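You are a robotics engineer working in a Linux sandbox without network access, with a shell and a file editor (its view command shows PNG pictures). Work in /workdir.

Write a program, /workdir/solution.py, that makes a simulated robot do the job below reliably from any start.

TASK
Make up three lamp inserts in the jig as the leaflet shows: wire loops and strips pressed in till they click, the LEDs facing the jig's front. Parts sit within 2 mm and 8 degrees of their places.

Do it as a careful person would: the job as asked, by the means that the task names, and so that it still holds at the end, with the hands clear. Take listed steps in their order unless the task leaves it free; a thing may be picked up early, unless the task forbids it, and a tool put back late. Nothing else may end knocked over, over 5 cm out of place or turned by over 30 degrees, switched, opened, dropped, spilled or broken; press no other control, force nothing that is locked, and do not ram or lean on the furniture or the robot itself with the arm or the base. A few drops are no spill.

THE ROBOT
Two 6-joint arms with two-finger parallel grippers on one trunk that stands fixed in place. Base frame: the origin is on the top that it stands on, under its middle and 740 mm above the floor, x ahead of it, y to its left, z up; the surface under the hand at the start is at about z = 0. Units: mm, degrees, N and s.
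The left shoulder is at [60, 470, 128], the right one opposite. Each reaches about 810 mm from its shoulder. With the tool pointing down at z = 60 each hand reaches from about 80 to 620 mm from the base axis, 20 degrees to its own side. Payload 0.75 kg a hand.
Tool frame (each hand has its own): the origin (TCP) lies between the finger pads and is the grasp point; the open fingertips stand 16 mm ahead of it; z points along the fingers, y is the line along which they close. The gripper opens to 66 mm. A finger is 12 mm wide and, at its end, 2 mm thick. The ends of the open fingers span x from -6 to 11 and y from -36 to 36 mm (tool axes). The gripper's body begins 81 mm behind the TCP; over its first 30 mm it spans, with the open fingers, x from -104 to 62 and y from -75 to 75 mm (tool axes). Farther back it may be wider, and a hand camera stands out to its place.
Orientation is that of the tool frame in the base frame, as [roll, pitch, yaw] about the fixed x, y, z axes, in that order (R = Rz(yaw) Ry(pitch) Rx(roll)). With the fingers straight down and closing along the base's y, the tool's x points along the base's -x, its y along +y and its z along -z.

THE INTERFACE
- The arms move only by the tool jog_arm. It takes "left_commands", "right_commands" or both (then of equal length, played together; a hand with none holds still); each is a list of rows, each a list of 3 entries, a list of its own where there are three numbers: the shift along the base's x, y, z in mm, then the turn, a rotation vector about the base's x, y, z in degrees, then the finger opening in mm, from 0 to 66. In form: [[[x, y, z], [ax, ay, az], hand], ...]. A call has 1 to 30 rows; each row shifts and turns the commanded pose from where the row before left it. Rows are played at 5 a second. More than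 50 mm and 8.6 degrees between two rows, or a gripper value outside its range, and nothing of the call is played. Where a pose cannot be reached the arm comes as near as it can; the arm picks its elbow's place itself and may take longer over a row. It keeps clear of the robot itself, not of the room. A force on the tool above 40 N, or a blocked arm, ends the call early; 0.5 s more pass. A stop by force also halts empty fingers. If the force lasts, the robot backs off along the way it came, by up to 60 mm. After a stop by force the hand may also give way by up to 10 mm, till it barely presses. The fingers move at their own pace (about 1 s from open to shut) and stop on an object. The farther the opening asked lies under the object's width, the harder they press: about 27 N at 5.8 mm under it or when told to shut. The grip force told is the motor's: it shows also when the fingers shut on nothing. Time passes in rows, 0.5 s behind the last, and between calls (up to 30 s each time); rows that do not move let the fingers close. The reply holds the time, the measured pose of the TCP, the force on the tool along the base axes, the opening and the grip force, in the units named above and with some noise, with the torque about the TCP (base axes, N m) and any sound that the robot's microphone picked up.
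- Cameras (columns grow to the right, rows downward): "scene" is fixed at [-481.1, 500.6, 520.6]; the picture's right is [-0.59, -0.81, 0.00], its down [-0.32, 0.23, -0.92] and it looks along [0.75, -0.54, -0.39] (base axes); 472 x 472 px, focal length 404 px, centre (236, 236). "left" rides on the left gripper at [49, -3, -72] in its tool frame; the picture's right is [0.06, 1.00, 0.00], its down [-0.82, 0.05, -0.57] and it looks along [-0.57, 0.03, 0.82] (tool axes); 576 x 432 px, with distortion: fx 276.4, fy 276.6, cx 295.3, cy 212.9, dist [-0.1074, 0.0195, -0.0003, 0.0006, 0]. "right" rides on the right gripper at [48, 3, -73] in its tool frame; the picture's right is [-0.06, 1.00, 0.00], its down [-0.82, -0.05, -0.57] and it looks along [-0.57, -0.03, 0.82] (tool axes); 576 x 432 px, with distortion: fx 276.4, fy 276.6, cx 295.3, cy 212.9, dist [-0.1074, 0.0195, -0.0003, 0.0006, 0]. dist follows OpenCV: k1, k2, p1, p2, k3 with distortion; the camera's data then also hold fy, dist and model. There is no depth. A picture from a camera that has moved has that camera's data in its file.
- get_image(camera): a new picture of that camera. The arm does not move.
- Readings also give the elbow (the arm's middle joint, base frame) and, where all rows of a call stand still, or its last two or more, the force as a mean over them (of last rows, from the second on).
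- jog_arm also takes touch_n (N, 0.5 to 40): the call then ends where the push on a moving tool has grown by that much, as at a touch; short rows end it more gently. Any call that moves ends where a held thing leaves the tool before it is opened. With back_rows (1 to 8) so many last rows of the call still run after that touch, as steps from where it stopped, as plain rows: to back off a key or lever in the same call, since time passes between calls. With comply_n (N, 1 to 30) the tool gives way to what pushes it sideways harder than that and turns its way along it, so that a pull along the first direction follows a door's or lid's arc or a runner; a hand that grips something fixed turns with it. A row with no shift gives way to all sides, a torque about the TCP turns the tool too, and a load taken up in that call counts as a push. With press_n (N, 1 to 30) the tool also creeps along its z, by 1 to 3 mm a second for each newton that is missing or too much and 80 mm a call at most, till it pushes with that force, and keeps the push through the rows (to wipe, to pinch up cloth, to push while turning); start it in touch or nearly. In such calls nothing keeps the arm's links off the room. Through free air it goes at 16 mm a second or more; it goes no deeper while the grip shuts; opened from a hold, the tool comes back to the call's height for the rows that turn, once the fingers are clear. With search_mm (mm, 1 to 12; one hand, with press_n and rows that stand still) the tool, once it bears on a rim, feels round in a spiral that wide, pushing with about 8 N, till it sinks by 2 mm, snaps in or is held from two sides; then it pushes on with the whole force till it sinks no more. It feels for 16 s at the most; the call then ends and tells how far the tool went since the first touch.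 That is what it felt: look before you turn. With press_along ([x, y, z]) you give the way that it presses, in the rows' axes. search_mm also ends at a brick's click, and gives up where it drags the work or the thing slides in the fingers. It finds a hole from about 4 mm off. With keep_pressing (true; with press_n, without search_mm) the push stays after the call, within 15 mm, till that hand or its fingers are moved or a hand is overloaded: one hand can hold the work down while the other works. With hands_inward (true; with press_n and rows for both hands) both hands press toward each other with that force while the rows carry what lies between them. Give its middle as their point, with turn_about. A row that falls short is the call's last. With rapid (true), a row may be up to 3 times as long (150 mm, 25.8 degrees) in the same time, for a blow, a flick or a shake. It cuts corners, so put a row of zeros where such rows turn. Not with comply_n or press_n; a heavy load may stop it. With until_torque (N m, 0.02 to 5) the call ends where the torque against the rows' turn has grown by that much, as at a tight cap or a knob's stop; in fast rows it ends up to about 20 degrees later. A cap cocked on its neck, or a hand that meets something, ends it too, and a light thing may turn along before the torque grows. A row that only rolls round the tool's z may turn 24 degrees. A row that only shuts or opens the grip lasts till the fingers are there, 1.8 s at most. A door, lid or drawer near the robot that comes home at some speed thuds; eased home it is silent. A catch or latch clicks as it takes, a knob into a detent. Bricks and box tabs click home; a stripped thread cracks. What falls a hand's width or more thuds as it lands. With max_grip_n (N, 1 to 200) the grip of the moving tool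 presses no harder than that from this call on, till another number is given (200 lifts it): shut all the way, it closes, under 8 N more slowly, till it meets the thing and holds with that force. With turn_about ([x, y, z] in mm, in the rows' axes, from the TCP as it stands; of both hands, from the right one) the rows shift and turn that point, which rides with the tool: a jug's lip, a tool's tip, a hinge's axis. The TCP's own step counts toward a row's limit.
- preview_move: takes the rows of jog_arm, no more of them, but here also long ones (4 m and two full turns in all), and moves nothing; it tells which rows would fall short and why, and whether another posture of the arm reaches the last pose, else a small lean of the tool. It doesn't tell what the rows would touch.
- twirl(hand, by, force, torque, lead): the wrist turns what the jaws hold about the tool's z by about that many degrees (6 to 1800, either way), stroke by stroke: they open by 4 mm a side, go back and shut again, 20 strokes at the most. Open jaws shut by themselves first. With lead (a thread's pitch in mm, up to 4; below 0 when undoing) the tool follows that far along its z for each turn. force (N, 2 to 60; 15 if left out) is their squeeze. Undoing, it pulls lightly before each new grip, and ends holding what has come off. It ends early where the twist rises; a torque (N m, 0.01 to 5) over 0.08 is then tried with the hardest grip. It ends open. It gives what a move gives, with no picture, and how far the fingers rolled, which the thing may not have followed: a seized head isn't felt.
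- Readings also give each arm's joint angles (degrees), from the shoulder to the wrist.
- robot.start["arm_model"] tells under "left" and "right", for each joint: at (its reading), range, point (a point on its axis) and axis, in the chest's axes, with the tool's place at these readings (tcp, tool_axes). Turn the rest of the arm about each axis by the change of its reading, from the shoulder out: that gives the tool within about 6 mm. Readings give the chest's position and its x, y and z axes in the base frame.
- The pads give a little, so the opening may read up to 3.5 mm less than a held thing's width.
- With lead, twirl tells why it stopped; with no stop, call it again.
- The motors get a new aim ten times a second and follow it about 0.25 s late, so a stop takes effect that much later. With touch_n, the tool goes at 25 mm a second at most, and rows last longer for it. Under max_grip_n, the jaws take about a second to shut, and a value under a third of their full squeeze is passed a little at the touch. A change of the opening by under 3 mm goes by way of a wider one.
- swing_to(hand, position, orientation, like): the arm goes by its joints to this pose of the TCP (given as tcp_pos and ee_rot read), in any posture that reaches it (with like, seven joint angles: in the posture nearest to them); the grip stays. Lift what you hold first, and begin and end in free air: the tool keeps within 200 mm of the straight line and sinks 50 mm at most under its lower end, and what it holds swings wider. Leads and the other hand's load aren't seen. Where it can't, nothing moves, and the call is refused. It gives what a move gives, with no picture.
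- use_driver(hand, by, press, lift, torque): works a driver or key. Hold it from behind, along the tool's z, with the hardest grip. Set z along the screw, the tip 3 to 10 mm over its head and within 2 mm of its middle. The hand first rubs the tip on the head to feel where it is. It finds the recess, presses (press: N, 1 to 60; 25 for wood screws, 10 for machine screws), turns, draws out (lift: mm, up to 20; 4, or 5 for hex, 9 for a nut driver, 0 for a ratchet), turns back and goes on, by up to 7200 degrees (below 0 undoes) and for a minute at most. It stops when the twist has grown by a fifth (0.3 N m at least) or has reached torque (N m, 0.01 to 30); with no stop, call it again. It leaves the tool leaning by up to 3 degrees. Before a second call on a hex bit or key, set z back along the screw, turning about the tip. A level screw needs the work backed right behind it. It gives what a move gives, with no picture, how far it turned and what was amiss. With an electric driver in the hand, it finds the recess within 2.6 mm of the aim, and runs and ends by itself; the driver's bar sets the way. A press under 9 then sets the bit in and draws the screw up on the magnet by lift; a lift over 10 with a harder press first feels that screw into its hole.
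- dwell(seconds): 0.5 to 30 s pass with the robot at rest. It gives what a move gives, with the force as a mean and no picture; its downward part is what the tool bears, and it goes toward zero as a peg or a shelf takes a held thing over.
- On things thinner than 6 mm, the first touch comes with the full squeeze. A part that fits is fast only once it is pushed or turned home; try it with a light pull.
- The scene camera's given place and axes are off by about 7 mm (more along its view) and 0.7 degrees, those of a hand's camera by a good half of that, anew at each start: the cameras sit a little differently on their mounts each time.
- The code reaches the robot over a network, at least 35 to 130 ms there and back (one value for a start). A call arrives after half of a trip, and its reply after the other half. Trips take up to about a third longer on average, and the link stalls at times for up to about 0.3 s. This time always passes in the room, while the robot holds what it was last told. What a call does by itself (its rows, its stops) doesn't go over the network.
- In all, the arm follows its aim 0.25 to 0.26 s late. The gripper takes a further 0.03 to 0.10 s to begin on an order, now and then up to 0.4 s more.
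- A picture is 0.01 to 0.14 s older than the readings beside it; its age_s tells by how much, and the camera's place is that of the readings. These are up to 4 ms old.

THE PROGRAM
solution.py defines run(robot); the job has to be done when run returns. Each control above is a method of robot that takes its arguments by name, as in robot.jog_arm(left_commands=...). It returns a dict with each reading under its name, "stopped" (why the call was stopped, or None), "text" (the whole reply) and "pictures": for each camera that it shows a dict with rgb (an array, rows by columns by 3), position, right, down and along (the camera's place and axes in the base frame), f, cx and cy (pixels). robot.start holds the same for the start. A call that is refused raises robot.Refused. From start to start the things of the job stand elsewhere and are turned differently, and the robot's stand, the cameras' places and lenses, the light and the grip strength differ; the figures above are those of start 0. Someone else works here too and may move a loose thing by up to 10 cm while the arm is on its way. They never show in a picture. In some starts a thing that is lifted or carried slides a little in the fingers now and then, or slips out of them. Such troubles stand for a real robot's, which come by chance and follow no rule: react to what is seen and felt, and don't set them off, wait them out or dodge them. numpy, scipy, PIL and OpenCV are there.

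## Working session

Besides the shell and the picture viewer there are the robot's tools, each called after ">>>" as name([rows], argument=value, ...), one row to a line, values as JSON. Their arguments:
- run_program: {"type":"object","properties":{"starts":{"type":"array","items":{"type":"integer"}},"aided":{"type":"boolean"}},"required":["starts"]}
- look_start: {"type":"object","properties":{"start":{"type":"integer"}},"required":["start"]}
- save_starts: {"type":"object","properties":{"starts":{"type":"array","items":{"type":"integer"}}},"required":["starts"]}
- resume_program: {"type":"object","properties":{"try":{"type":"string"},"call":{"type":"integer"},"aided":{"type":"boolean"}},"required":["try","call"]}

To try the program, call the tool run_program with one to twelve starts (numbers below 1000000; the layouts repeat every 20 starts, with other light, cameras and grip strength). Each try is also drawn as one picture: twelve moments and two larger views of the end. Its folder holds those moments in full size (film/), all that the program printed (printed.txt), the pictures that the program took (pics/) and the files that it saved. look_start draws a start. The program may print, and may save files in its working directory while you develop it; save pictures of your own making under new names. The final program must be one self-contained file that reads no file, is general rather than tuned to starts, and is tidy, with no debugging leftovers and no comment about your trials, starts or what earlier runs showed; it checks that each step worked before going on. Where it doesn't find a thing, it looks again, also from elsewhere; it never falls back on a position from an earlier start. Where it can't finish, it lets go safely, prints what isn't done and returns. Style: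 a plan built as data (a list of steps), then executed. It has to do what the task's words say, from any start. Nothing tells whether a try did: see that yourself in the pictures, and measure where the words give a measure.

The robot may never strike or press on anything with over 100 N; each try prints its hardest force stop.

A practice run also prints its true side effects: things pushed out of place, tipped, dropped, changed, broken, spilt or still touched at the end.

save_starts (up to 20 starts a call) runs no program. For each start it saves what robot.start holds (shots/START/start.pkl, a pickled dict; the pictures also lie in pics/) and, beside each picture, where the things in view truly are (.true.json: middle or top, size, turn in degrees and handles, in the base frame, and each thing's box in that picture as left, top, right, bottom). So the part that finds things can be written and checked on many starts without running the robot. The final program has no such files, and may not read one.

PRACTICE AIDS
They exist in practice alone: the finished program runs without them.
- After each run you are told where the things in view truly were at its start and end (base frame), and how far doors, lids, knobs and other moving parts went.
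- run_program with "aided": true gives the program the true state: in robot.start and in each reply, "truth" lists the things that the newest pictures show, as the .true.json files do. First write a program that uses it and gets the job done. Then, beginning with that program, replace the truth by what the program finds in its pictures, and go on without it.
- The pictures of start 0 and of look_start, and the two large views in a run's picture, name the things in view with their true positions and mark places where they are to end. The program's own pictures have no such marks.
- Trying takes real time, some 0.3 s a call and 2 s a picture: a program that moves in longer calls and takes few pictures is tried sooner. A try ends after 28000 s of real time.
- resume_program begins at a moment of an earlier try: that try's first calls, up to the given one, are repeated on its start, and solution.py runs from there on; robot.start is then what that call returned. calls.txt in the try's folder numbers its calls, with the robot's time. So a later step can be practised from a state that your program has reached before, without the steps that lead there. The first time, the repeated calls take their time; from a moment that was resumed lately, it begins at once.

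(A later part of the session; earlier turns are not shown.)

```bash
cd /workdir; cat src/g_arm.py src/h_things.py
```

```text
# ---------------------------------------------------------------- moving an arm

SIGNS = {"left": np.array([-1, 1, 1, -1, 1, -1]), "right": np.ones(6)}
SCATTER = np.array([0.1, 0.1, 0.16, 0.1, 0.1, 0.0])
SAG = np.array([0, 0.12, 0.16, 0.19, 0, 0])
STIFFNESS = np.array([0.75, 4.6, 3.96, 0.175, 0.65, 0.18])
WIDE, TIP = 66.0, np.array([3.65, 0.0, 16.0])
# tolerances for the place (mm) and the turn (degrees) of a point of the tool, along the base's axes
FINE, FAIR, ROUGH = np.array([(0.4, 0.4, 1.0, 1.5, 1.5, 1.0), (0.8, 0.8, 0.9, 1.5, 1.5, 1.2), (1.5, 1.5, 2.0, 2.0, 2.0, 2.0)])
JOINT_SETS = np.array(list(itertools.product((0, 1), repeat=6)))[1:]


class Trouble(Exception):
    """A step didn't go as it should."""


def tool_in(reply, side):
    return pose(reply[side + "_tcp_pos"], Rotation.from_euler("xyz", reply[side + "_ee_rot"], degrees=True).as_matrix())


def joints_in(reply, side):
    """The joint angles that agree best with the told angles and the told pose, which are both rounded."""
    told = np.delete(reply[side + "_joint angles"], 2) * SIGNS[side]
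    tool, rough, weights = tool_in(reply, side), forward(side, told), np.repeat([20.0, 15.0], 3)
    effect = jacobian(side, told) * weights[:, None]
    off = np.r_[tool[:3, 3] - rough[:3, 3], turn_of(tool[:3, :3] @ rough[:3, :3].T)] * weights
    return told + np.linalg.solve(effect.T @ effect + 900 * np.eye(6), effect.T @ off)


class Posture:
    """An arm at one moment. `read` holds the joint angles that the motors tell, `joints` those taken for true."""

    def __init__(self, belief, side, depends, read):
        self.belief, self.side, self.depends = belief, side, depends
        self.note(read)

    def note(self, read):
        self.read, self.levers = read, jacobian(self.side, read)[2]

    def offsets(self, levers):
        constant, sag = self.belief.mean[self.depends].reshape(2, 6)
        return constant + sag * levers

    def as_read(self, joints):
        return joints - self.offsets(jacobian(self.side, joints)[2])

    @property
    def joints(self):
        return self.read + self.offsets(self.levers)

    @property
    def at(self):
        return forward(self.side, self.joints)


class Arm(Posture):
    """One arm. Each joint comes to rest `droop` degrees short of its aim, give or take the `play` of its friction."""

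    def __init__(self, robot, belief, side):
        super().__init__(belief, side, belief.add([1.2] * 6 + [0, 0.03, 0.04, 0.08, 0.08, 0]), joints_in(robot.start, side))
        self.robot, self.opening, self.bias, self.clicked = robot, WIDE, np.zeros(6), False
        self.take(robot.start)
        self.aim = self.last_look = self.read
        mount = inv(tool_in(robot.start, side)) @ View(robot.start["pictures"][side]).read
        self.camera = Frame(belief, mount, (3, 3, 3, 0.4, 0.4, 0.4), self)
        self.pinch = Frame(belief, pose(TIP), np.zeros(6), self)

    @property
    def play(self):
        return np.array([0.28, 0.1 + 0.06 * abs(self.levers[1]), 0.44, 0.15, 0.11, 0.2])

    @property
    def droop(self):
        return self.bias + SAG * self.levers

    def note_droop(self, sense, gain):
        """Learns from the last move, in which each joint went up (1), down (-1) or stayed (0)."""
        lead = self.aim - self.read - self.droop
        self.bias = self.bias + gain * (lead - np.where(sense == 0, np.clip(lead, -self.play, self.play), sense * self.play))

    def take(self, reply):
        self.reply = reply
        self.note(joints_in(reply, self.side))
        self.width, self.squeeze = reply[self.side + "_gripper_width"], reply[self.side + "_finger_force"]
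        self.clicked |= any(sound in str(reply.get("heard")) for sound in ("snap", "click"))
        DEBUG(1 if reply.get("heard") or reply["stopped"] else 9, "heard", reply.get("heard"), reply["stopped"])
        if reply["stopped"]:
            self.aim = self.read
            raise Trouble(f"the {self.side} arm was stopped: {reply['stopped']}")

    def swing(self, aim):
        """Gives the joints these aims, whatever they were before."""
        tool = forward(self.side, aim)
        angles = Rotation.from_matrix(tool[:3, :3]).as_euler("xyz", degrees=True)
        self.aim = aim
        self.take(self.robot.swing_to(hand=self.side, position=tool[:3, 3].tolist(), orientation=angles.tolist(),
                                      like=np.insert(aim * SIGNS[self.side], 2, 0).tolist()))

    def send(self, aims, **options):
        """Plays one row for each of these joint aims."""
        for first in range(0, len(aims), 30):
            part = np.array([self.aim, *aims[first:first + 30]])
            tools = forward(self.side, part)
            rows = [[(b[:3, 3] - a[:3, 3]).tolist(), turn_of(b[:3, :3] @ a[:3, :3].T).tolist(), float(self.opening)]
                    for a, b in zip(tools, tools[1:])]
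            reply = self.robot.jog_arm(**{self.side + "_commands": rows}, **options)
            self.aim = part[-1]
            self.take(reply)

    def follow(self, path, pace=1.0):
        """Goes along a path of true joint angles that begins where the arm is, starting and ending gently."""
        path = between(path, 3.0)
        goal = self.as_read(path[-1]) + self.bias + SAG * jacobian(self.side, path[-1])[2]
        shift = np.linspace(self.read + self.droop - path[0], goal - path[-1], len(path))
        play, aims = self.play, [self.aim]
        slack = np.clip(self.aim - self.read - self.droop, -play, play)
        for step, target in zip(np.diff(path, axis=0), (path + shift)[1:]):
            slack = np.clip(slack + 6 * step, -play, play)
            aims.append(target + slack)
        tools = forward(self.side, np.array(aims))
        shifts = np.linalg.norm(np.diff(tools[:, :3, 3], axis=0), axis=1)
        turns = np.linalg.norm(np.diff(tools[:, :3, :3], axis=0), axis=(1, 2)) * np.degrees(1) / np.sqrt(2)
        gone = np.r_[0, np.cumsum(np.maximum(shifts / 44, turns / 8) / pace + 1e-9)]
        speeds = np.ones(2) * 0.35
        while speeds.sum() < gone[-1]:
            count = np.arange(1, len(speeds) + 2)
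            speeds = np.minimum(1, 0.35 * np.minimum(count, count[::-1]))
        marks = np.cumsum(speeds) * gone[-1] / speeds.sum()
        aims = np.stack([np.interp(marks, gone, angles) for angles in np.transpose(aims)], 1)
        self.arrive(aims, slack)
        self.note_droop(np.sign(slack) * (np.abs(path[-1] - path[max(len(path) - 10, 0)]) > 3 * play), 0.5)

    def arrive(self, aims, slack):
        """The robot ignores a very small change of its aim, so the last row is made to roll the tool a little."""
        aims, sense = np.array(aims), 1 if slack[5] >= 0 else -1
        aims[-1, 5] += sense * self.play[5] - slack[5]
        aims[-2, 5] = aims[-1, 5] - sense * max(1.3, sense * (aims[-1, 5] - aims[-2, 5]))
        self.send(aims)

    def glide(self, tool, pace=0.4):
        """Goes straight to a pose of the tool."""
        here = self.at
        shift, spin = tool[:3, 3] - here[:3, 3], turn_of(tool[:3, :3] @ here[:3, :3].T)
        tools = [pose(here[:3, 3] + shift * share, turn(spin * share) @ here[:3, :3]) for share in np.linspace(0, 1, 9)]
        path = inverse(self.side, np.array(tools))
        if in_range(path).min() < -4 or np.abs(np.diff(path, axis=0)).max() > 25:
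            raise Trouble(f"the {self.side} arm can't go straight on")
        self.follow(path, pace)

    def error(self, tool, point):
        here = self.at
        return np.r_[apply(tool, point) - apply(here, point), turn_of(tool[:3, :3] @ here[:3, :3].T)]

    def advance(self, steps, free=True):
        """Turns the joints by small angles. Those that are to stay are aimed at the middle of their play."""
        before, slack = self.read, np.sign(steps) * self.play
        aim = self.read + self.droop + steps + slack
        self.arrive([(self.aim + aim) / 2, aim], slack)
        if free:
            self.note_droop(np.sign(self.read - before) * (np.abs(self.read - before) > 0.08), 0.3)
        DEBUG(2, "      dq", steps, "got", self.read - before, "bias", self.bias)

    def steps_for(self, move, point, tolerance):
        """Joint turns for a small move of a point of the tool. Each joint that turns adds scatter, so few do."""
        effect = jacobian(self.side, self.joints, point) / tolerance[:, None]
        wanted, effects = move / tolerance, effect * JOINT_SETS[:, None]
        steps = np.linalg.solve(effects.transpose(0, 2, 1) @ effects + 0.05 * np.eye(6), (wanted @ effects)[..., None])[..., 0]
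        scatter = SCATTER * JOINT_SETS * np.linalg.norm(effect, axis=0)
        return steps[np.argmin(np.square(steps @ effect.T - wanted).sum(1) + 0.6 * np.square(scatter).sum(1))]

    def shoulder_turn(self, joints, point, height):
        """The turn of the shoulder alone that raises a point of the tool by that much."""
        return np.eye(6)[1] * height / jacobian(self.side, joints, point)[2, 1]

    def settle(self, tool, point, tolerance, tries=8):
        """Brings a point of the tool to where it is in that pose. Tells how many tolerances it is still off."""
        if norm(self.error(tool, point)[:3]) > 12:
            self.glide(tool, 0.3)
        while (off := np.abs(self.error(tool, point) / tolerance).max()) > 1 and tries:
            DEBUG(2, "    step", self.error(tool, point))
            self.advance(self.steps_for(self.error(tool, point), point, tolerance))
            tries -= 1
        DEBUG(2, "   settled", self.error(tool, point), tries)
        return off

    def push(self, steps, force, point):
        """Turns the joints by small angles and has a point of the tool push with about that force beyond."""
        bearing = np.degrees(force @ jacobian(self.side, self.joints, point)[:3]) / 1000 / STIFFNESS
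        self.send([self.read + self.droop + steps + np.sign(steps) * self.play + bearing])

    def set_opening(self, opening, **options):
        self.opening = opening
        self.send([self.aim], **options)

    def photo(self):
        return Photo(self, self.robot.get_image(camera=self.side)["pictures"][self.side])


class Photo(View):
    """A view from the camera of an arm at rest. Its pose follows what is learnt about the arm later on."""

    def __init__(self, arm, shot):
        super().__init__(shot)
        self.arm, self.width, self.inside = arm, arm.width, self.usable
        self.posture, self.depends = Posture(arm.belief, arm.side, arm.depends, arm.read), arm.camera.depends
        self.hide_fingers()

    @property
    def at(self):
        return self.posture.at @ self.arm.camera.local

    def hide_fingers(self, other=None):
        """Leaves out the pixels that the fingers cover, and those of another arm, if given."""
        self.usable = self.inside
        hands = [(inv(self.arm.camera.local), self.width, 3)] + ([(inv(self.at) @ other.at, other.width, 7)] if other else [])
        for at, width, margin in hands:
            fingers = rasterise(apply(at, finger_shape(width).quads), self.f, self.centre, *self.size)[0] >= 0
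            self.usable = self.usable & (cv2.dilate(fingers.astype(np.uint8), np.ones((margin, margin), np.uint8)) == 0)

    @cached_property
    def features(self):
        """Maps of how much bluer than the table a pixel is, and whether it is pale or of the table's colour."""
        logs = np.log(np.maximum(cv2.GaussianBlur(self.image, (0, 0), 1.0), 0.02))
        sample = logs[::4, ::4][self.usable[::4, ::4]]
        tint = sample[:, 2] - sample[:, 0]
        red, green, blue = np.moveaxis(logs - np.median(sample[tint <= np.percentile(tint, 25)], 0), -1, 0)
        tint = blue - red

        def ramp(values, none, full):
            return np.clip((values - none) / (full - none), 0, 1)

        maps = {"blue": ramp(tint, 0, 0.6), "wood": ramp(tint, 0.18, 0.1) * ramp(red, -0.6, -0.45),
                "pale": ramp(tint, 0.08, 0.24) * ramp(green - (red + blue) / 2, -0.13, -0.07) * ramp(blue, 0.05, 0.3)}
        return {name: np.where(self.usable, values, np.nan).astype(np.float32) for name, values in maps.items()}


# ---------------------------------------------------------------- the things of the job, and how to find them

CELL = 4.0
GRID = np.stack(np.meshgrid(np.arange(-160, 860, CELL), np.arange(-640, 880, CELL), [0.0], indexing="ij"), -1)[:, :, 0]
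STANDING = (25, 25, 0.2, 0.1, 0.1, 6)


class Kind:
    """A shape, the boxes to keep clear of, and pairs of points at which a feature is high and low."""

    def __init__(self, name, shape, boxes, feature=None, probes=(), height=0.0):
        self.name, self.shape, self.boxes = name, shape, np.reshape(boxes, (-1, 4, 4))
        self.feature, self.probes, self.height = feature, np.array(probes, float), height


def rim_probes(high, low, z, count):
    return np.stack([circle(high, z, count)[1:], circle(low, z, count)[1:]], 1)


def around_seats(seats, probes):
    return np.concatenate([apply(seat, probes) for seat in seats])


def leaflet_probes():
    def on_face(up, y):
        return 0.454 * up, y, 0.891 * up

    foot = [(on_face(9, y), (-8, y, 0)) for y in np.linspace(-195, 195, 9)]
    sides = [(on_face(up, 203 * sign), on_face(up, 218 * sign)) for up in (9, 45, 90, 160, 230, 288) for sign in (1, -1)]
    return foot + sides + [(on_face(288, y), on_face(306, y)) for y in np.linspace(-195, 195, 5)]


RING = Kind("ring", ring_shape(), [])
JIG = Kind("jig", plate_shape(), [box(-52, 44, -140, 140, -12, 7)], "blue",
           around_seats(RINGS, np.concatenate([rim_probes(24.5, 14, 5, 6), rim_probes(24.5, 35, 5, 7)])), BOARD_TOP)
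LOOP_RACK = Kind("loop rack", rack_shape((52, 74.7), (3.42, 10.63), (1.1, 8.4), 5.28, LOOP_HOLDERS),
                 [box(-52, 52, -75, 75, -12, 6)], "blue",
                 around_seats(LOOP_HOLDERS, [((0, y / 8, 5), (x, y, 5)) for x, y in ((22, 0), (-22, 0), (0, 26), (0, -26))]), BOARD_TOP)
STRIP_RACK = Kind("strip rack", rack_shape((24, 85), (4.6, 9.85), (1.6, 6.45), 29.7, STRIP_HOLDERS),
                  [box(-24, 24, -85, 85, -12, 0), box(-5, 5, -68, 68, 0, 30)], "blue",
                  around_seats(STRIP_HOLDERS, [((0, 0, 14), (x, y, 14)) for x, y in ((24, 0), (-24, 0), (0, 29), (0, -29))]), BOARD_TOP)
LEAFLET = Kind("leaflet", leaflet_shape(),
               [*placed(pose(rotation=turn(Y * -63)), box(-5, 302, -218, 218, -70, 6)), box(50, 200, -218, 218, 0, 60)],
               "pale", leaflet_probes())
CAP = Kind("cap", cap_shape(), [box(-21, 25, -19, 19, 0, 4), box(-15, 15, -13, 13, 0, 13), box(-4, 4, -8, 8, 0, 21.5)], "pale",
           np.concatenate([rim_probes(17, 30, 4, 12), rim_probes(8, 34, 4, 5)]))
LOOP = Kind("loop", loop_shape(), [box(-2, 2, -8, 8, 0, 25)])
STRIP = Kind("strip", strip_shape(), [box(-3, 3, -6, 6, 0, 90), box(-7, 7, -11, 11, 90, 292)])


class Thing(Frame):
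    def __init__(self, kind, belief, local, sigmas, parent=None):
        super().__init__(belief, local, sigmas, parent)
        self.kind = kind


def layer(photo, feature, height, farthest=750.0):
    """A feature of a photo as it shows on the grid at one height; NaN where it doesn't."""
    points = apply(inv(photo.at), GRID + Z * height)
    pixels = photo.pixels(points).astype(np.float32)
    pixels[(points[..., 2] < 30) | (np.linalg.norm(points, axis=-1) > farthest)] = -9
    return cv2.remap(photo.features[feature], pixels, None, cv2.INTER_NEAREST, borderValue=np.nan)


def votes(photo, kind, yaws):
    """For each yaw and each place on the grid, the mean contrast between a kind's probes."""
    layers = {z: layer(photo, kind.feature, z + kind.height) for z in np.unique(kind.probes[..., 2])}
    margin = int(np.linalg.norm(kind.probes[..., :2], axis=-1).max() / CELL) + 2
    layers = {z: np.pad(values, margin, constant_values=np.nan) for z, values in layers.items()}
    result = np.zeros((len(yaws), *GRID.shape[:2]), np.float32)
    for total, yaw in zip(result, yaws):
        corners = np.rint(apply(flat(0, 0, 0, yaw), kind.probes)[..., :2] / CELL).astype(int) + margin
        for pair, heights in zip(corners, kind.probes[..., 2]):
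            high, low = (layers[z][x:x + GRID.shape[0], y:y + GRID.shape[1]] for (x, y), z in zip(pair, heights))
            total += cv2.patchNaNs(high - low, 0)
    return result / len(kind.probes)


def peaks(scores, yaws, height, count):
    """The best scores and their poses, no two close together."""
    best, found = scores.max(0), []
    for _ in range(count):
        x, y = np.unravel_index(best.argmax(), best.shape)
        found.append((float(best[x, y]), flat(*GRID[x, y, :2], height, yaws[scores[:, x, y].argmax()])))
        best[max(x - 7, 0):x + 8, max(y - 7, 0):y + 9] = 0
    return found


def covered(boxes, margin):
    """The places on the grid that lie under any of these boxes, if it comes near the table."""
    result = np.zeros(GRID.shape[:2], bool)
    for each in boxes:
        result |= (np.abs((GRID + 5 * Z - each[:3, 3]) @ each[:3, :3]) < each[3, :3] + margin).all(-1)
    return result


def extent(photo, shape, at):
    """How large a shape shows in a photo, in pixels, and the share of it that can be used."""
    points = apply(at, shape.corners[::3])
    pixels = np.rint(photo.pixels(points)).astype(int)
    inside = (points[:, 2] > 20) & (pixels >= 0).all(1) & (pixels < photo.size).all(1)
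    if not inside.any():
        return 0.0, 0.0
    span = np.ptp(np.clip(pixels[points[:, 2] > 20], 0, photo.size), axis=0)
    return float(np.sqrt(span.prod())), photo.usable[pixels[inside, 1], pixels[inside, 0]].sum() / len(points)


def locate(photo, shape, guess, doubt, around=()):
    """Matches a shape to a photo, first sliding it about if the guess is too vague."""
    size, share = extent(photo, shape, guess)
    if share < 0.2:
        return Match(guess)
    fine, start = max(1.0, size / 120), None
    reach = 3 * np.sqrt(np.trace(doubt[:3, :3]) / 2) * photo.f / max(guess[2, 3], 50)
    if reach > 2.5 * fine:
        start, _ = slide(photo, shape, guess, min(reach + 2, 70), fine * (1.6 if size > 60 else 1), around)
    shrinks = (2 * fine, fine) if size > 50 else (fine,)
    return match(photo, shape, guess, 6 * doubt + spread(*[0.4] * 6), shrinks, around, start)


def noise_of(found):
    """The covariance of a match, with what the model's flaws add."""
    far, axes = norm(found.at[:3, 3]), found.at[:3, :3]
    sight = axes.T @ found.at[:3, 3] / far
    flaws = spread(*[0.08 + 0.0007 * far] * 3, *[0.15 + 25 / np.sqrt(found.area + 1)] * 3)
    flaws[:3, :3] += np.outer(sight, sight) * (far * (0.002 + 0.25 / np.sqrt(found.area + 1))) ** 2
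    return np.linalg.inv(found.information + np.eye(6) * 1e-4) + flaws
```

```bash
cd /workdir; cat src/i_bench.py src/j_grasps.py
```

```text
# ---------------------------------------------------------------- the bench as a whole

DOWN = np.diag([-1.0, 1.0, -1.0])
ALOFT, TABLE = 350.0, box(-2000, 2000, -2000, 2000, -100, 0)
# side, bearing and distance from the shoulder, lean of the tool, and its roll
LOOKOUTS = [("left", -45, 380, 30, 150), ("left", -10, 260, 0, 45), ("left", -50, 320, 0, -45),
            ("right", 60, 330, 10, 0), ("right", 40, 260, 0, 0), ("right", 30, 380, 30, -150),
            ("left", -60, 340, 10, 0), ("left", 0, 260, 30, -150), ("left", -75, 300, 0, -90),
            ("right", 70, 380, 15, -150), ("left", -20, 400, 25, 90), ("left", -40, 260, 0, 120)]
# each fixture, what stands in it, where, and how loosely
FIXTURES = [(JIG, RING, RINGS, (0.2, 0.2, 0.1, 0.1, 0.1, 0.3)), (LOOP_RACK, LOOP, LOOP_HOLDERS, (0.5, 0.7, 0.1, 2, 4, 2)),
            (STRIP_RACK, STRIP, STRIP_HOLDERS, (0.7, 0.4, 0.1, 1.6, 1, 2))]
NEXT_WORKPLACE = [box(-90, 400, -700, -190, 0, 110), box(110, 400, -700, -230, 0, 280)]
WANDER = np.array([0.5, 0.5, 0.7, 1.3, 1.3, 1.3])
RESTS = {"left": (-10, 260, 0, 0), "right": (15, 260, 0, 0)}


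def aloft(side, bearing, distance, lean, roll):
    facing = turn(Z * bearing)
    return pose(SHOULDER[side] * [1, 1, 0] + facing @ (distance, 0, ALOFT), facing @ turn(Y * -lean) @ DOWN @ turn(Z * roll))


class Bench:
    """The two arms and all that is known of the things around them."""

    def __init__(self, robot):
        self.belief = Belief()
        self.arms = {side: Arm(robot, self.belief, side) for side in SHOULDER}
        self.things, self.photos = [], []
        self.walls = [box(-900, 900, 595, 900, 0, 900)]
        self.unknown = [box(240, 900, -900, 900, 30, 305), box(-900, 900, -900, 900, 30, 100)]

    def all(self, kind):
        return [thing for thing in self.things if thing.kind is kind]

    def add(self, kind, local, sigmas, parent=None):
        self.things.append(Thing(kind, self.belief, local, sigmas, parent))
        return self.things[-1]

    def held(self, arm):
        return next((thing for thing in self.things if thing.parent is arm.pinch), None)

    # ---- moving

    def other(self, arm):
        return next(each for each in self.arms.values() if each is not arm)

    def obstacles(self, without=()):
        """The boxes of all that stands still."""
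        boxes = [placed(thing.at, thing.kind.boxes) for thing in self.things if thing not in without]
        return np.concatenate([ROBOT_BOXES, self.walls + self.unknown, *boxes])

    def room(self, arm, others=None):
        """What an arm has to keep clear of, with the other arm where it is or in each of some postures."""
        other, held = self.other(arm), self.held(arm)
        frames = links(other.side, np.reshape(other.joints if others is None else others, (-1, 6)))
        boxes = [placed(frames[n], parts).reshape(-1, 4, 4) for n, parts in {**ARM_BOXES, 5: self.hand(other)}.items()]
        return Room(arm.side, np.concatenate([self.obstacles([held]), [TABLE], *boxes]), self.hand(arm))

    def hand(self, arm):
        held = self.held(arm)
        return [*hand_boxes(arm.opening), *(placed(inv(arm.at) @ held.at, held.kind.boxes) if held else ())]

    def make_room(self, arm, *tools):
        """Parks the other arm if it is near any of these poses of an arm."""
        postures = inverse(arm.side, np.array(tools))
        if (self.room(arm).clearance(postures) < np.minimum(self.room(arm, []).clearance(postures), 20)).any():
            self.park(self.other(arm))

    def travel(self, arm, tool, pace=1.0):
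        room, goal = self.room(arm), inverse(arm.side, tool)
        path = room.route(arm.joints, goal) if room.clearance(goal)[0] >= 0 else None
        if path is None:
            raise Trouble(f"the {arm.side} arm has no free way")
        arm.follow(path, pace)

    def rise(self, arm):
        """Takes a hand straight up over all that stands on the bench, leaning it outward as far as that takes."""
        here, across = arm.at, turn(Z * arm.joints[0]) @ Y
        tools = [pose((*here[:2, 3], max(here[2, 3], ALOFT)), turn(-across * lean) @ here[:3, :3]) for lean in range(0, 60, 10)]
        arm.glide(max(tools, key=lambda tool: min(in_range(inverse(arm.side, tool)), 12)), 0.7)

    def look_out(self, side, *lookout):
        self.travel(self.arms[side], aloft(side, *lookout))
        return self.arms[side].photo()

    def park(self, arm):
        self.travel(arm, aloft(arm.side, *RESTS[arm.side]))

    # ---- seeing

    def scenery(self, photo, shape, at, without=()):
        """The other things that show near a shape, with their poses in the camera's frame."""
        def bounds(points):
            pixels = photo.pixels(points)
            return pixels.min(0), pixels.max(0)

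        (low, high), camera, bodies = bounds(apply(at, shape.corners)), inv(photo.at), []
        for thing in self.things:
            if thing not in without and thing.kind is not LEAFLET:
                there = camera @ thing.at
                points = apply(there, thing.kind.shape.corners)
                first, last = bounds(points)
                if points[:, 2].max() > 20 and (first < high + 8).all() and (last > low - 8).all():
                    bodies.append((thing.kind.shape, there))
        return bodies

    def measure(self, photo, thing, least=0.3):
        """Matches a thing where it is expected, and learns from that. Tells whether it was there."""
        photo.hide_fingers(self.other(photo.arm))
        guess, doubt = self.belief.expect(photo, thing)
        found = locate(photo, thing.kind.shape, guess, doubt, self.scenery(photo, thing.kind.shape, guess, [thing]))
        good = found.score > least and self.belief.learn(photo, thing, found.at, noise_of(found))
        DEBUG(3, "measure", photo, thing, guess, doubt, found, good)
        return good

    def look(self, arm, *things):
        """Takes a photo and measures these things in it. Tells for each whether it was there."""
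        self.photo = arm.photo()
        for each in self.arms.values():
            gone, each.last_look = np.abs(each.read - each.last_look), each.read
            self.belief.loosen(each.depends[:6], 0.02 + 0.015 * np.sqrt(gone) + 0.003 * norm(gone) * WANDER)
        return [self.measure(self.photo, thing) for thing in things]

    def calibrate_mount(self, arm, photos):
        found = fit_fingers(photos, photos[0].width, inv(arm.camera.local))
        if found is None or not self.belief.learn(arm.camera, arm, found, spread(0.3, 0.1, 0.35, 0.15, 0.25, 0.15)):
            raise Trouble(f"the {arm.side} camera doesn't show its fingers")
        for photo in photos:
            photo.hide_fingers()

    def find_fixture(self, kind, parts, seats, sigmas):
        """Looks for a fixture in the photos, and adds it with the parts that stand in it."""
        yaws, whole = np.arange(-40, 41, 4), Shape().join(kind.shape, np.eye(4))
        for seat in seats if parts is RING else ():
            whole.join(parts.shape, seat)

        def seek(photo, guess, doubt):
            return locate(photo, whole, guess, doubt, [(parts.shape, guess @ seat) for seat in seats if parts is not RING])

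        hints = [(score, at, photo) for photo in self.photos for score, at in peaks(votes(photo, kind, yaws), yaws, kind.height, 2)]
        tried = [(score, seek(photo, inv(photo.at) @ at, spread(4, 4, 8, 1.2, 1.2, 2)), at, photo)
                 for score, at, photo in sorted(hints, key=lambda hint: -hint[0])[:4]]
        score, found, at, photo = max(tried, key=lambda each: each[0] * each[1].score)
        DEBUG(1, kind.name, [(round(t[0], 2), round(t[1].score, 2), t[2][:2, 3]) for t in tried])
        if score < 0.2 or found.score < 0.25:
            return
        fixture = self.add(kind, at, STANDING)
        for seat in seats:
            self.add(parts, seat, sigmas, fixture)
        self.belief.learn(photo, fixture, found.at, noise_of(found))
        for other in self.photos:
            if other is not photo and extent(other, whole, inv(other.at) @ fixture.at)[1] > 0.55:
                found = seek(other, *self.belief.expect(other, fixture))
                if found.score > 0.3:
                    self.belief.learn(other, fixture, found.at, noise_of(found))

    def find_leaflet(self):
        yaws = np.arange(-36, 37, 2)
        score, at = peaks(sum(votes(photo, LEAFLET, yaws) for photo in self.photos), yaws, 0, 1)[0]
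        DEBUG(1, "leaflet", score)
        if score > 0.6:
            self.add(LEAFLET, at, STANDING)

    def find_walls(self):
        """Takes all that lies beyond the table's far and left edges for walls."""
        wood = np.array([layer(photo, "wood", 0) for photo in self.photos])
        seen, wooden = (~np.isnan(wood)).sum(0), np.nansum(wood, 0)
        xs, ys = GRID[:, 0, 0], GRID[0, :, 1]

        def edge(places, seen, wooden):
            return places[(wooden > 0.45 * seen) & (wooden > 12)].max(initial=595)

        left = edge(ys, seen[xs > 150][:100].sum(0), wooden[xs > 150][:100].sum(0))
        far = edge(xs, seen[:, (ys > 330) & (ys < left)].sum(1), wooden[:, (ys > 330) & (ys < left)].sum(1))
        self.walls = [box(-900, 1200, left + 4, 1200, 0, 900), box(far + 4, 1200, -1200, 1200, 0, 900)]

    def recognise_cap(self, photo, near, without=()):
        """Matches a cap that stands near a place, whichever way it is turned."""
        camera, reach = inv(photo.at), 9 * photo.f / norm(near - photo.at[:3, 3])
        around = self.scenery(photo, CAP.shape, camera @ pose(near), without)
        shrink = max(1.0, extent(photo, CAP.shape, camera @ pose(near))[0] / 40)
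        slid = [slide(photo, CAP.shape, camera @ flat(*near, yaw), reach, shrink, around) for yaw in range(0, 360, 15)]
        first, second = sorted(slid, key=lambda each: -each[1])[:2]
        guesses = first[0], first[0] @ flat(0, 0, 0, 180), second[0]
        return max((locate(photo, CAP.shape, guess, spread(0.5, 0.5, 0.5, 0.5, 0.5, 4), around) for guess in guesses),
                   key=lambda found: found.score)

    def find_caps(self, photos):
        """Adds the caps on the table that show in these photos and aren't known yet."""
        taken = covered(self.obstacles(), 12)
        hints = [(score, at[:3, 3], photo) for photo in photos for score, at in peaks(votes(photo, CAP, [0]) * ~taken, [0], 0, 4)]
        hints.sort(key=lambda hint: norm(hint[1] - hint[2].at[:3, 3]) / max(hint[0], 0.01))
        for score, near, photo in hints:
            if score > 0.35 and len(self.all(CAP)) < 3 and all(norm(cap.at[:3, 3] - near) > 35 for cap in self.all(CAP)):
                found = self.recognise_cap(photo, near)
                DEBUG(1, "cap", round(score, 2), round(found.score, 2), (photo.at @ found.at)[:3, 3], yaw_of(photo.at @ found.at))
                if found.score > 0.68:
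                    self.belief.learn(photo, self.add(CAP, flat(*near, yaw_of(photo.at @ found.at)), STANDING), found.at, noise_of(found))

    def survey(self):
        """Looks over the bench from one lookout after another, until all that the job needs is found."""
        for arm in self.arms.values():
            arm.swing(arm.read)
        for arm in self.arms.values():
            self.rise(arm)
        for lookout in LOOKOUTS[:6]:
            self.photos.append(self.look_out(*lookout))
        for arm in self.arms.values():
            self.calibrate_mount(arm, [photo for photo in self.photos if photo.arm is arm])
        fresh = self.photos
        for lookout in [*LOOKOUTS[6:], None]:
            for fixture in FIXTURES:
                if not self.all(fixture[0]):
                    self.find_fixture(*fixture)
            if not self.all(LEAFLET):
                self.find_leaflet()
            self.find_walls()
            self.find_caps(fresh)
            if lookout is None or len(self.all(CAP)) == 3 and all(self.all(kind) for kind in (JIG, LOOP_RACK, STRIP_RACK, LEAFLET)):
                break
            fresh = [self.look_out(*lookout)]
            self.photos = self.photos + fresh
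        missing = [kind.name for kind in (JIG, LOOP_RACK, STRIP_RACK, LEAFLET) if not self.all(kind)]
        if missing:
            raise Trouble("not found: " + ", ".join(missing))
        self.unknown = list(placed(self.all(LOOP_RACK)[0].at, NEXT_WORKPLACE))


# ---------------------------------------------------------------- choosing a hand and a grasp

STANDOFF = 35.0


class Grasp:
    """A pose of the tool in a part's frame, with the middle of the fingers' ends at `tip`.

    The tool leans about the line along which it closes; a positive lean puts its camera beneath.
    """

    def __init__(self, yaw, lean, tip, width, cost):
        self.tool = pose(tip, turn(Z * yaw) @ turn(Y * -lean) @ DOWN) @ pose(-TIP)
        self.lean, self.width, self.cost = lean, width, cost


class Handling:
    """How a part is held and put in.

    It meets its holder's funnel `mouth` mm above its seat and is through it at `throat`. It takes up to `push` N.
    """

    def __init__(self, grasps, lift, mouth, throat, push, clicks):
        self.grasps, self.lift, self.mouth, self.throat, self.push, self.clicks = grasps, lift, mouth, throat, push, clicks


def dip(lean):
    return 5 * abs(np.sin(np.radians(lean)))


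HANDLING = {
    CAP: Handling([Grasp(yaw, lean, Z * (low + dip(lean)), width, ((lean - 5) / 25) ** 2 + cost)
                   for yaws, low, width, cost in (((90, 270), 14.2, 6.36, 0.2), ((0, 180), 6.0, 25.5, 0.0))
                   for yaw in yaws for lean in range(-50, 61, 10)], 30, 6.5, 4.0, 6, False),
    LOOP: Handling([Grasp(yaw, lean, Z * 17.4, 1.9, ((lean - 15) / 20) ** 2)
                    for yaw in (90, 270) for lean in range(-30, 51, 5)], 30, 8.0, 6.2, 15, True),
    STRIP: Handling([Grasp(yaw, lean, turn(Z * yaw) @ (2.5, 0, height), 1.8, ((lean - 60) / 15) ** 2 + ((height - 50) / 20) ** 2)
                     for yaw in (90, 270) for lean in range(60, 77, 4) for height in range(48, 80, 5)], 40, 14.0, 12.0, 24, True)}


def backed(tool, distance):
    return tool @ pose(-Z * distance)


def effort(bench, arm, kind, at, without):
    """How awkward each of a kind's grasps is for an arm, with the part at that pose; infinite where it won't do."""
    handling = HANDLING[kind]
    tools = at @ np.array([grasp.tool for grasp in handling.grasps])
    joints = inverse(arm.side, np.array([tools, pose(Z * handling.lift) @ tools, backed(tools, STANDOFF)]))
    margin = np.where(np.ptp(joints, axis=0).max(1) < 50, in_range(joints).min(0), -1)
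    near = [thing for thing in bench.things if thing.kind is not LEAFLET and norm((thing.at - at)[:2, 3]) < 30]
    obstacles = np.concatenate([bench.obstacles([*without, *near]), [pose(-Z * 6) @ TABLE]])
    gap = np.full(len(tools), -1.0)
    for width in {grasp.width for grasp in handling.grasps}:
        these = (margin > 0) & np.array([grasp.width == width for grasp in handling.grasps])
        gap[these] = Room(arm.side, obstacles, hand_boxes(width + 14)).clearance(joints[:, these]).reshape(3, -1).min(0)
    cost = np.square(np.maximum(0, 14 - margin) / 7) + np.square(np.maximum(0, 16 - gap) / 5) + np.square(np.maximum(0, 62 - joints[0, :, 2]) / 12)
    return np.where(gap > 3, cost, np.inf)


def choose(bench, parts, goals):
    """The least awkward way to take one of these parts to one of these poses: its cost, arm, part, grasp and goal."""
    kind, options = parts[0].kind, []
    grasps = HANDLING[kind].grasps
    for arm in bench.arms.values():
        setting = [effort(bench, arm, kind, goal, []) for goal in goals]
        for part in parts:
            taking = effort(bench, arm, kind, part.at, [part]) + [grasp.cost for grasp in grasps]
            options += [((taking + cost).min(), arm, part, grasps[(taking + cost).argmin()], goal) for cost, goal in zip(setting, goals)]
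    return min(options, key=lambda option: option[0])


def vantage(bench, watcher, place, postures):
    """A pose from which a free hand's camera sees a place from its front, while the other arm works there; or None."""
    heading, lean, roll, aside, distance = np.array(list(itertools.product(
        range(0, 360, 15), range(0, 81, 10), (0, 180), (12, 25, 38), (130, 160, 195, 235, 280))), float).T
    tools = about(2, heading) @ about(1, -lean) @ pose(rotation=DOWN) @ about(2, roll)
    sights = (tools @ about(1, -aside))[:, :3, 2]
    tools[:, :3, 3] = place[:3, 3] - sights * distance[:, None] - tools[:, :3, :3] @ watcher.camera.local[:3, 3]
    joints, seen = inverse(watcher.side, tools), -sights @ place[:3, :3]
    height, bearing = np.degrees([np.arcsin(seen[:, 2]), np.arctan2(seen[:, 1], seen[:, 0])])
    cost = (distance / 40 + np.square((height - 30) / 12) + np.square((np.abs(bearing) - 25) / 20)
            + np.linalg.norm(joints - watcher.joints, axis=1) / 150)
    likely = np.flatnonzero((in_range(joints) > 5) & (np.abs(height - 33) < 20) & (np.abs(bearing) < 76))
    gap = bench.room(watcher, postures).clearance(joints[likely])
    if not (gap > 18).any():
        return None
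    best = likely[np.argmin(np.where(gap > 18, cost[likely] - gap / 8, np.inf))]
    DEBUG(1, "vantage", distance[best], height[best], bearing[best], lean[best], roll[best], aside[best], gap[likely == best], joints[best])
    return tools[best]
```

```bash
cd /workdir; cat src/k_work.py; cat dev/lib.py dev/ed.py dev/seen.py dev/pics.py dev/layouts.py dev/synth.py
```

```text
# ---------------------------------------------------------------- taking a part and putting it in

# how far a part may be from where it is taken to be: in the fingers (the tool's axes), and in its seat
PINCHED, SLID = np.array([(0.6, 0.15, 0.6, 0.6, 1.5, 0.6), (1.0, 0.05, 1.0, 0.2, 2.0, 0.2)])
SEATED = np.array((0.4, 0.4, 0.5, 1.0, 1.0, 2.0))
GRASPING, HOVERING = np.array([(0.8, 0.8, 1.0, 1.5, 1.5, 1.2), (0.6, 0.6, 1.4, 1.5, 1.5, 1.2)])
SEARCH = [(0, 0), (0, 0), (0, 0.7), (0.7, 0), (0, -0.7), (-0.7, 0), (0, 0), (0, 1.4), (0, -1.4), (1.4, 0), (-1.4, 0)]


def pick_up(bench, arm, part, grasp):
    arm.opening = grasp.width + 14
    cues = [part] if part.parent is None else [part.parent, part]
    bench.make_room(arm, backed(part.at @ grasp.tool, STANDOFF), part.at @ grasp.tool)
    bench.travel(arm, backed(part.at @ grasp.tool, STANDOFF))
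    for distance in (13, 0):
        if not bench.look(arm, *cues)[-1]:
            raise Trouble(f"the {part.kind.name} isn't where it was")
        arm.settle(backed(part.at @ grasp.tool, distance), TIP, GRASPING * (2.5 if distance else 1), 6)
    before = inv(arm.at) @ part.at
    arm.set_opening(0)
    DEBUG(1, "shut", arm.width, arm.squeeze, twist_of(grasp.tool @ before), twist_of(grasp.tool @ inv(arm.at) @ part.at))
    if abs(arm.width - grasp.width + 0.5) > min(2, 0.5 * grasp.width):
        raise Trouble(f"the fingers didn't get hold of the {part.kind.name}")
    off = twist_of(pose(-TIP) @ before @ grasp.tool @ pose(TIP)) * (1, 0, 1, 0, 1, 0)
    arm.pinch.put(pose(TIP), PINCHED, arm)
    part.put(nudge(off) @ pose(-TIP) @ inv(grasp.tool), np.zeros(6), arm.pinch)
    arm.glide(pose(Z * HANDLING[part.kind].lift) @ arm.at, 0.2)


class Insertion:
    """Brings the part that an arm holds into a seat of a holder."""

    def __init__(self, bench, arm, part, holder, seat):
        self.bench, self.arm, self.part, self.holder, self.seat = bench, arm, part, holder, seat
        self.handling, self.watcher = HANDLING[part.kind], None

    @property
    def point(self):
        return (inv(self.arm.at) @ self.part.at)[:3, 3]

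    def seated(self, height=0.0, aside=(0, 0)):
        """The tool's pose with the part that far from its seat."""
        return self.holder.at @ self.seat @ pose((*aside, height)) @ inv(self.part.at) @ self.arm.at

    def over(self, height, aside=(0, 0)):
        """The tool's pose, that high over the mouth, from which the shoulder alone lowers the part into it."""
        entered = inverse(self.arm.side, self.seated(self.handling.mouth - 1, aside))
        return forward(self.arm.side, entered + self.arm.shoulder_turn(entered, self.point, height + 1))

    def left(self, aside=(0, 0)):
        return self.arm.error(self.seated(0, aside), self.point)

    def look(self, slid):
        self.bench.belief.loosen(self.arm.pinch.index, SLID * slid)
        for arm in filter(None, (self.arm, self.watcher)):
            self.bench.look(arm, self.holder, self.part)

    def post_watcher(self):
        """Brings the other hand's camera to where it sees the part and its seat from the front."""
        other, place = self.bench.other(self.arm), self.holder.at @ self.seat @ pose(Z * (self.handling.mouth + 8))
        other.opening = WIDE
        tool = vantage(self.bench, other, place, [self.arm.joints, *inverse(self.arm.side, np.array([self.over(25), self.seated()]))])
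        if tool is not None:
            self.bench.travel(other, tool)
            self.watcher = other

    def approach(self):
        bench = self.bench
        if self.part.kind is STRIP:
            self.post_watcher()
        if not self.watcher:
            bench.make_room(self.arm, self.over(25), self.seated())
        bench.travel(self.arm, self.over(25))
        bench.belief.loosen(self.holder.index, SEATED * 0.5 * self.handling.clicks)
        self.look(1)

    def hover(self, aside):
        self.arm.settle(self.over(3.5, aside), self.point, HOVERING * 2, 4)
        self.look(0.4)
        self.arm.settle(self.over(3, aside), self.point, HOVERING)

    def press(self, aside):
        """Lowers the part, and bears on it the harder the longer it sticks. Tells whether it went home."""
        arm, handling, force = self.arm, self.handling, 0
        arm.clicked = False
        arm.advance(arm.shoulder_turn(arm.joints, self.point, self.left()[2] + handling.throat - 2), False)
        for _ in range(16):
            left = self.left(aside)
            height = -left[2]
            DEBUG(1, "press", force, left, arm.clicked, arm.reply[arm.side + "_ft_force"])
            if arm.clicked or not handling.clicks and force and height < 1.2:
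                return True
            outside = height > handling.throat - 1
            if force > (6 if outside else handling.push):
                break
            sideways = outside * 0.5 * force * left[:2] / max(norm(left[:2]), 0.8)
            move = np.r_[np.clip(left[:2], -2, 2) * outside, -3 if height > 1.5 else -1.5, 0, 0, 0]
            arm.push(arm.steps_for(move, self.point, HOVERING), np.r_[sideways, -force], self.point)
            force += 3 * (self.left()[2] - left[2] < 0.6)
        return False

    def ease(self):
        self.arm.push(np.zeros(6), np.zeros(3), self.point)

    def run(self):
        self.approach()
        for attempt, aside in enumerate(SEARCH):
            if attempt == 2 and self.part.kind is LOOP:
                self.post_watcher()
            self.hover(aside)
            done = self.press(aside)
            self.ease()
            if done:
                return
            self.look(0.5)
            self.arm.glide(pose(Z * (self.left()[2] + self.handling.mouth + 5)) @ self.arm.at, 0.2)
        raise Trouble(f"the {self.part.kind.name} doesn't go in")


def put_in(bench, arm, part, grasp, holder, seat):
    insertion = Insertion(bench, arm, part, holder, seat)
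    insertion.run()
    DEBUG(1, "eased", insertion.left(), arm.reply[arm.side + "_ft_force"])
    arm.set_opening(grasp.width + 7)
    part.put(seat, SEATED, holder)
    arm.glide(backed(arm.at, STANDOFF), 0.2)
    for each in filter(None, (arm, insertion.watcher)):
        bench.look(each, holder, part)
    DEBUG(1, "seated", twist_of(inv(seat) @ part.local))


def fit(bench, kind, holder, seat):
    parts = [part for part in bench.all(kind) if part.parent is None or part.parent.kind in (LOOP_RACK, STRIP_RACK)]
    cost, arm, part, grasp, _ = choose(bench, parts, [holder.at @ seat])
    DEBUG(1, "chosen", kind.name, cost, arm.side, part.at[:3, 3], grasp.lean, grasp.width, grasp.tool[:3, 3])
    if np.isinf(cost):
        raise Trouble("no way")
    pick_up(bench, arm, part, grasp)
    put_in(bench, arm, part, grasp, holder, seat)


def fit_cap(bench, ring):
    fit(bench, CAP, bench.all(RING)[ring], np.eye(4))


def cap_in(bench, ring):
    return next(cap for cap in bench.all(CAP) if cap.parent is bench.all(RING)[ring])


def fit_loop(bench, ring, side):
    fit(bench, LOOP, cap_in(bench, ring), pose((side * POST_X, 0, 1.7)))


def fit_strip(bench, ring):
    fit(bench, STRIP, cap_in(bench, ring), pose((0, 0, TOWER_TOP - 14)))


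PLAN = ([(Bench.survey,)] + [(fit_cap, ring) for ring in (0, 2, 1)]
        + [(fit_loop, ring, side) for ring in (2, 1, 0) for side in (-1, 1)] + [(fit_strip, ring) for ring in (0, 1, 2)])
import pickle,time,sys,os,json,glob
for f in sorted(glob.glob('/workdir/src/*.py')): exec(compile(open(f).read(),f,'exec'))
LAST,LOUD,RESUME=99,1,''
for f in ('dev/show.py','dev/layouts.py','dev/harness.py'): exec(open('/workdir/'+f).read())
t=open('/workdir/dev/tools.py').read()
exec(t[t.index('def overlay'):t.index('def light_blob')]); exec(t[t.index('def calibrate'):t.index('def crude_mask')]); exec(t[t.index('def tcp_of'):])
KINDS={v.name:v for v in list(globals().values()) if isinstance(v,Kind)}
def folder(run): return glob.glob(f'/workdir/runs/{run}*')[0]
def logs(run): return pickle.load(open(folder(run)+'/log.pkl','rb'))
def view_of(L,call):
    n,k,r=L[call]; return View(r['pictures'][k['camera']])
def sub(p,*pairs):
    s=open(p).read()
    for a,b in pairs:
        assert s.count(a)==1,(p,a,s.count(a))
        s=s.replace(a,b)
    open(p,'w').write(s)
def cut(p,first,last,new):
    s=open(p).read(); a=s.index(first); b=s.index(last,a) if last else len(s)
    open(p,'w').write(s[:a]+new+s[b:])
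# seen.py RUN FIRST LAST [kind] : overlays of the measurements between two calls
exec(open('/workdir/dev/lib.py').read())
L,M=logs(sys.argv[1]); ims=[]
for m in M:
    if int(sys.argv[2])<=m[0]<=int(sys.argv[3]) and (len(sys.argv)<5 or m[1] in sys.argv[4].split(',')):
        ims.append(lab(overlay(view_of(L,m[0]),[(KINDS[m[1]].shape,m[3])],size=230),f'{m[0]} {m[1]} {m[4]:.2f} {m[5]}'))
sheet(ims,'/workdir/view/a.png',3)
# pics.py RUN call,call.. [x0 y0 x1 y1 k] : raw pictures; several RUN:calls may be joined with +
exec(open('/workdir/dev/lib.py').read())
ims=[]
for part in sys.argv[1].split('+'):
    run,calls=part.split(':'); L,M=logs(run)
    for c in map(int,calls.split(',')):
        im=L[c][2]['pictures'][L[c][1]['camera']]['rgb']
        if len(sys.argv)>3: im=crop(im,*map(int,sys.argv[3:8]),gamma=.8)
        ims.append(lab(im.copy(),f'{run[-3:]} {c}'))
sheet(ims,'/workdir/view/a.png',int(sys.argv[2]))
import json,glob,pickle,numpy as np
SHIFT={0:(0,0),1:(-50,50),2:(-50,50),3:(0,0),4:(0,150),5:(0,0),6:(50,50),7:(50,0),8:(50,100),9:(0,100),10:(50,100),11:(50,0),12:(-50,0),13:(50,50),14:(0,50),15:(50,0),16:(50,100),17:(0,50),18:(0,0),19:(50,150)}
def things(s):
    t={}
    for f in glob.glob(f'/workdir/shots/{s}/pics/*.true.json'):
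        d=json.load(open(f))
        for o in (d if isinstance(d,list) else d.get('things',d)):
            t[(o['name'],tuple(o['centre']))]=o
    return list(t.values())
class Fake:
    def __init__(s,st): s.start=st
_START=pickle.load(open('/workdir/shots/0/start.pkl','rb'))
def synth(s,caps=None):
    global BENCH
    b=BENCH=Bench(Fake(_START)); d=np.array(SHIFT[s],float); T=things(s)
    for a in b.arms.values(): a.note(inverse(a.side,aloft(a.side,*RESTS[a.side])))
    for (kind,parts,seats,sig),xy in zip(FIXTURES,((269.5,0),(265,-274),(367,290))):
        f=b.add(kind,flat(*(d+xy),12),STANDING)
        for seat in seats: b.add(parts,seat,sig,f)
    l=[o for o in T if o['name']=='insert leaflet']; c,y=(np.array(l[0]['centre'][:2]),l[0]['yaw']+90) if l else (d+(510,-60),0)
    b.add(LEAFLET,flat(*c,0,y)@pose((-101,0,0)),STANDING)
    C=[(o['centre'][0],o['centre'][1],o['yaw']) for o in T if o['name']=='switch cap']+{14:[(551,240,-66),(127,178,57)],9:[(149,154,16)]}.get(s,[])
    for x,y,w in caps or C[:3]: b.add(CAP,flat(x,y,0,w)@pose((-2.2,0,0)),STANDING)
    b.walls=[box(-900,1200,618+d[1],1200,0,900),box(695+d[0],1200,-1200,1200,0,900)]
    b.unknown=list(placed(b.all(LOOP_RACK)[0].at,NEXT_WORKPLACE))
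    return b
```

```bash
cd /workdir; ls runs; ls runs/019_start0; awk '/== 10/,0' runs/019_start0/notes.txt | cut -c1-260 | grep -v "dq \[" | head -70
```

```text
002_start1
003_start0
004_start4
005_start4
006_start4
007_start1
008_start0
008_start11
008_start12
008_start14
008_start19
008_start2
008_start9
009_start0
010_start0
010_start5
011_start0
012_start0
013_start0
014_start0
015_start0
016_start0
017_start14
018_start0
018_start5
019_start0
019_start1
019_start19
019_start7
calls.txt
film
film.png
log.pkl
notes.txt
pics
printed.txt
solution.py
state1.pkl
state10.pkl
state2.pkl
state3.pkl
state4.pkl
state5.pkl
state6.pkl
state7.pkl
state8.pkl
state9.pkl
[271] == 10 fit_strip (0,) wall 649
[271] chosen strip 0.02 left [362.59 343.34  11.99] 60 1.80 [-0.   -9.53 64.16]
[272] heard None None
[273]   see strip rack True 0.69 inn [ 2.54  7.02  1.75  0.65 -0.68 -0.14] prior [7.66 4.53 5.71 1.09 1.41 1.36] noise [0.31 1.56 0.6  0.49 0.53 0.41]
[273]   see strip True 0.73 inn [-0.42  0.45 -0.06  1.15 -0.58 -1.41] prior [0.83 1.41 0.65 1.64 1.1  2.03] noise [0.73 6.68 1.42 9.15 0.84 6.69]
[274] heard None None
[274]    settled [ 0.4   0.05  0.32  0.06 -0.29 -0.36] 6
[275]   see strip rack True 0.78 inn [-0.85  0.87 -0.09  0.26 -0.04 -0.33] prior [0.52 1.23 0.61 0.34 0.42 0.35] noise [0.28 1.26 0.47 0.42 0.49 0.38]
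[275]   see strip True 0.81 inn [ 0.39  0.34 -0.36  0.3  -0.76  0.2 ] prior [0.42 0.95 0.45 1.28 0.64 1.88] noise [ 6.4   5.95  0.75  6.09  0.77 72.8 ]
[276] heard None None
[276]     step [ 0.84  0.63  0.68  0.12 -0.11  0.09]
[277] heard None None
[277]     step [ 0.33  0.38  1.47 -0.1   0.15  0.1 ]
[278] heard None None
[278]     step [ 0.23  0.37  1.47 -0.12  0.18  0.11]
[279] heard None None
[279]     step [-0.22  0.5   1.12 -0.04  0.11 -0.08]
[280] heard None None
[280]    settled [ 0.08  0.18  0.58 -0.19  0.02 -0.05] 2
[281] heard None None
[281] shut 0.40 26.80 [-0.06 -0.01  0.58  0.19 -0.02 -0.05] [-0.13  0.09  0.56  0.27  0.02 -0.04]
[282] heard None None
[282] vantage 160.00 27.74 31.40 50.00 0.00 12.00 [30.] [ 85.24  -2.72 133.68 -72.44  41.31 109.96]
[283] heard None None
[284] heard None None
[285]   see cap False 0.00 inn [0. 0. 0. 0. 0. 0.] prior [4.67 3.45 4.26 0.81 0.98 1.41] noise [100.   102.85 104.05 103.11 103.11 103.11]
[285]   see strip True 0.86 inn [-0.23 -0.1  -2.18 -0.5  -0.08 -0.2 ] prior [0.62 2.59 1.2  2.5  0.64 0.64] noise [ 5.98  2.51  0.66  3.05  0.69 68.05]
[286]   see cap True 0.52 inn [ 1.89 -0.95  1.3  -0.06 -0.68  1.13] prior [4.38 5.02 4.42 1.14 1.11 1.51] noise [0.98 0.6  0.77 0.81 0.89 0.85]
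[286]   see strip True 0.49 inn [-5.51  6.57  3.46  1.15 -0.25  1.63] prior [4.48 3.72 4.28 2.   0.93 1.22] noise [2.48 1.21 0.81 1.49 2.97 3.04]
[287] heard None None
[287]     step [-0.48  1.97 -3.11  0.25  0.19 -0.1 ]
[288] heard None None
[288]    settled [ 0.79 -0.32  1.24 -0.67  0.31  0.42] 3
[289]   see cap False 0.00 inn [0. 0. 0. 0. 0. 0.] prior [1.95 1.48 1.12 0.6  0.88 1.06] noise [100.   102.93 102.57 103.11 103.11 103.11]
[289]   see strip True 0.85 inn [-0.05  3.47  2.55  1.6  -0.26 -0.16] prior [0.19 1.3  0.64 1.13 0.26 0.62] noise [ 4.77  1.35  0.67  2.01  0.69 54.5 ]
[290]   see cap True 0.57 inn [0.29 0.18 0.4  0.34 0.07 0.8 ] prior [0.76 0.53 0.66 0.54 0.55 0.69] noise [0.99 0.58 0.79 0.74 0.83 0.86]
[290]   see strip True 0.45 inn [ 0.49 -0.6   0.04 -1.3  -0.14  1.17] prior [1.71 1.11 0.99 0.87 0.8  1.05] noise [1.72 1.07 1.15 1.39 2.37 3.76]
[290]     step [ 1.27  0.68 -0.03  0.11 -0.11  0.74]
[291] heard None None
[291]     step [ 0.61  0.08  0.63 -0.1  -0.06  0.68]
[292] heard None None
[292]     step [ 0.18  0.63  0.11  0.01 -0.63 -0.02]
[293] heard None None
[293]    settled [ 0.19 -0.44  0.96 -0.32 -0.63 -0.03] 5
[294] heard None None
[294] press 0 [ -0.07  -0.38 -12.04  -0.28  -0.45   0.14] False [-3.4, 5.3, 1.6]
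[295] heard None None
[295] press 3 [ -0.05  -0.4  -12.13  -0.3   -0.37   0.21] False [-3.4, 6.1, 2.9]
[296] heard None None
[296] press 3 [-0.47  0.08 -8.8  -0.37  0.09  0.52] False [0.3, 0.0, 1.4]
[297] heard None None
[297] press 3 [-1.04 -1.14 -3.17 -0.93  0.79  1.12] False [-1.9, 2.5, 3.0]
[298] heard None None
[298] press 6 [-1.49 -0.88 -3.09 -0.9   1.24  1.4 ] False [-2.0, 5.3, 6.6]
[299] heard None None
[299] press 9 [-1.84 -1.13 -2.96 -1.36  2.68  2.68] False [-3.6, 4.8, 9.7]
[300] heard None None
[300] press 12 [-2.32 -1.28 -2.63 -1.83  4.46  4.04] False [-0.8, -0.2, 12.2]
[301] heard None None
[301] press 15 [-2.84 -1.7  -2.47 -2.55  6.99  5.98] False [-3.4, 2.6, 16.3]
[302] heard None None
[302] press 15 [-3.59 -2.91 -1.64 -3.46  9.84  8.36] False [-2.7, 3.4, 19.2]
[303] heard None None
[303] press 15 [-5.61 -7.43  7.3  -5.19 12.42 10.64] False [-2.0, 1.7, 13.7]
[304] heard None None
[304] press 15 [ -6.58 -10.23   8.55  -6.32  14.41  12.48] False [-2.6, 3.9, 16.5]
[305] heard None None
[305] press 15 [ -9.16 -13.69  11.2   -7.56  16.52  14.13] False [-2.4, 3.7, 15.3]
[306] heard None None
[306] press 15 [-11.8  -17.06  13.35  -8.56  17.9   15.39] False [-2.3, 3.7, 16.4]
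```

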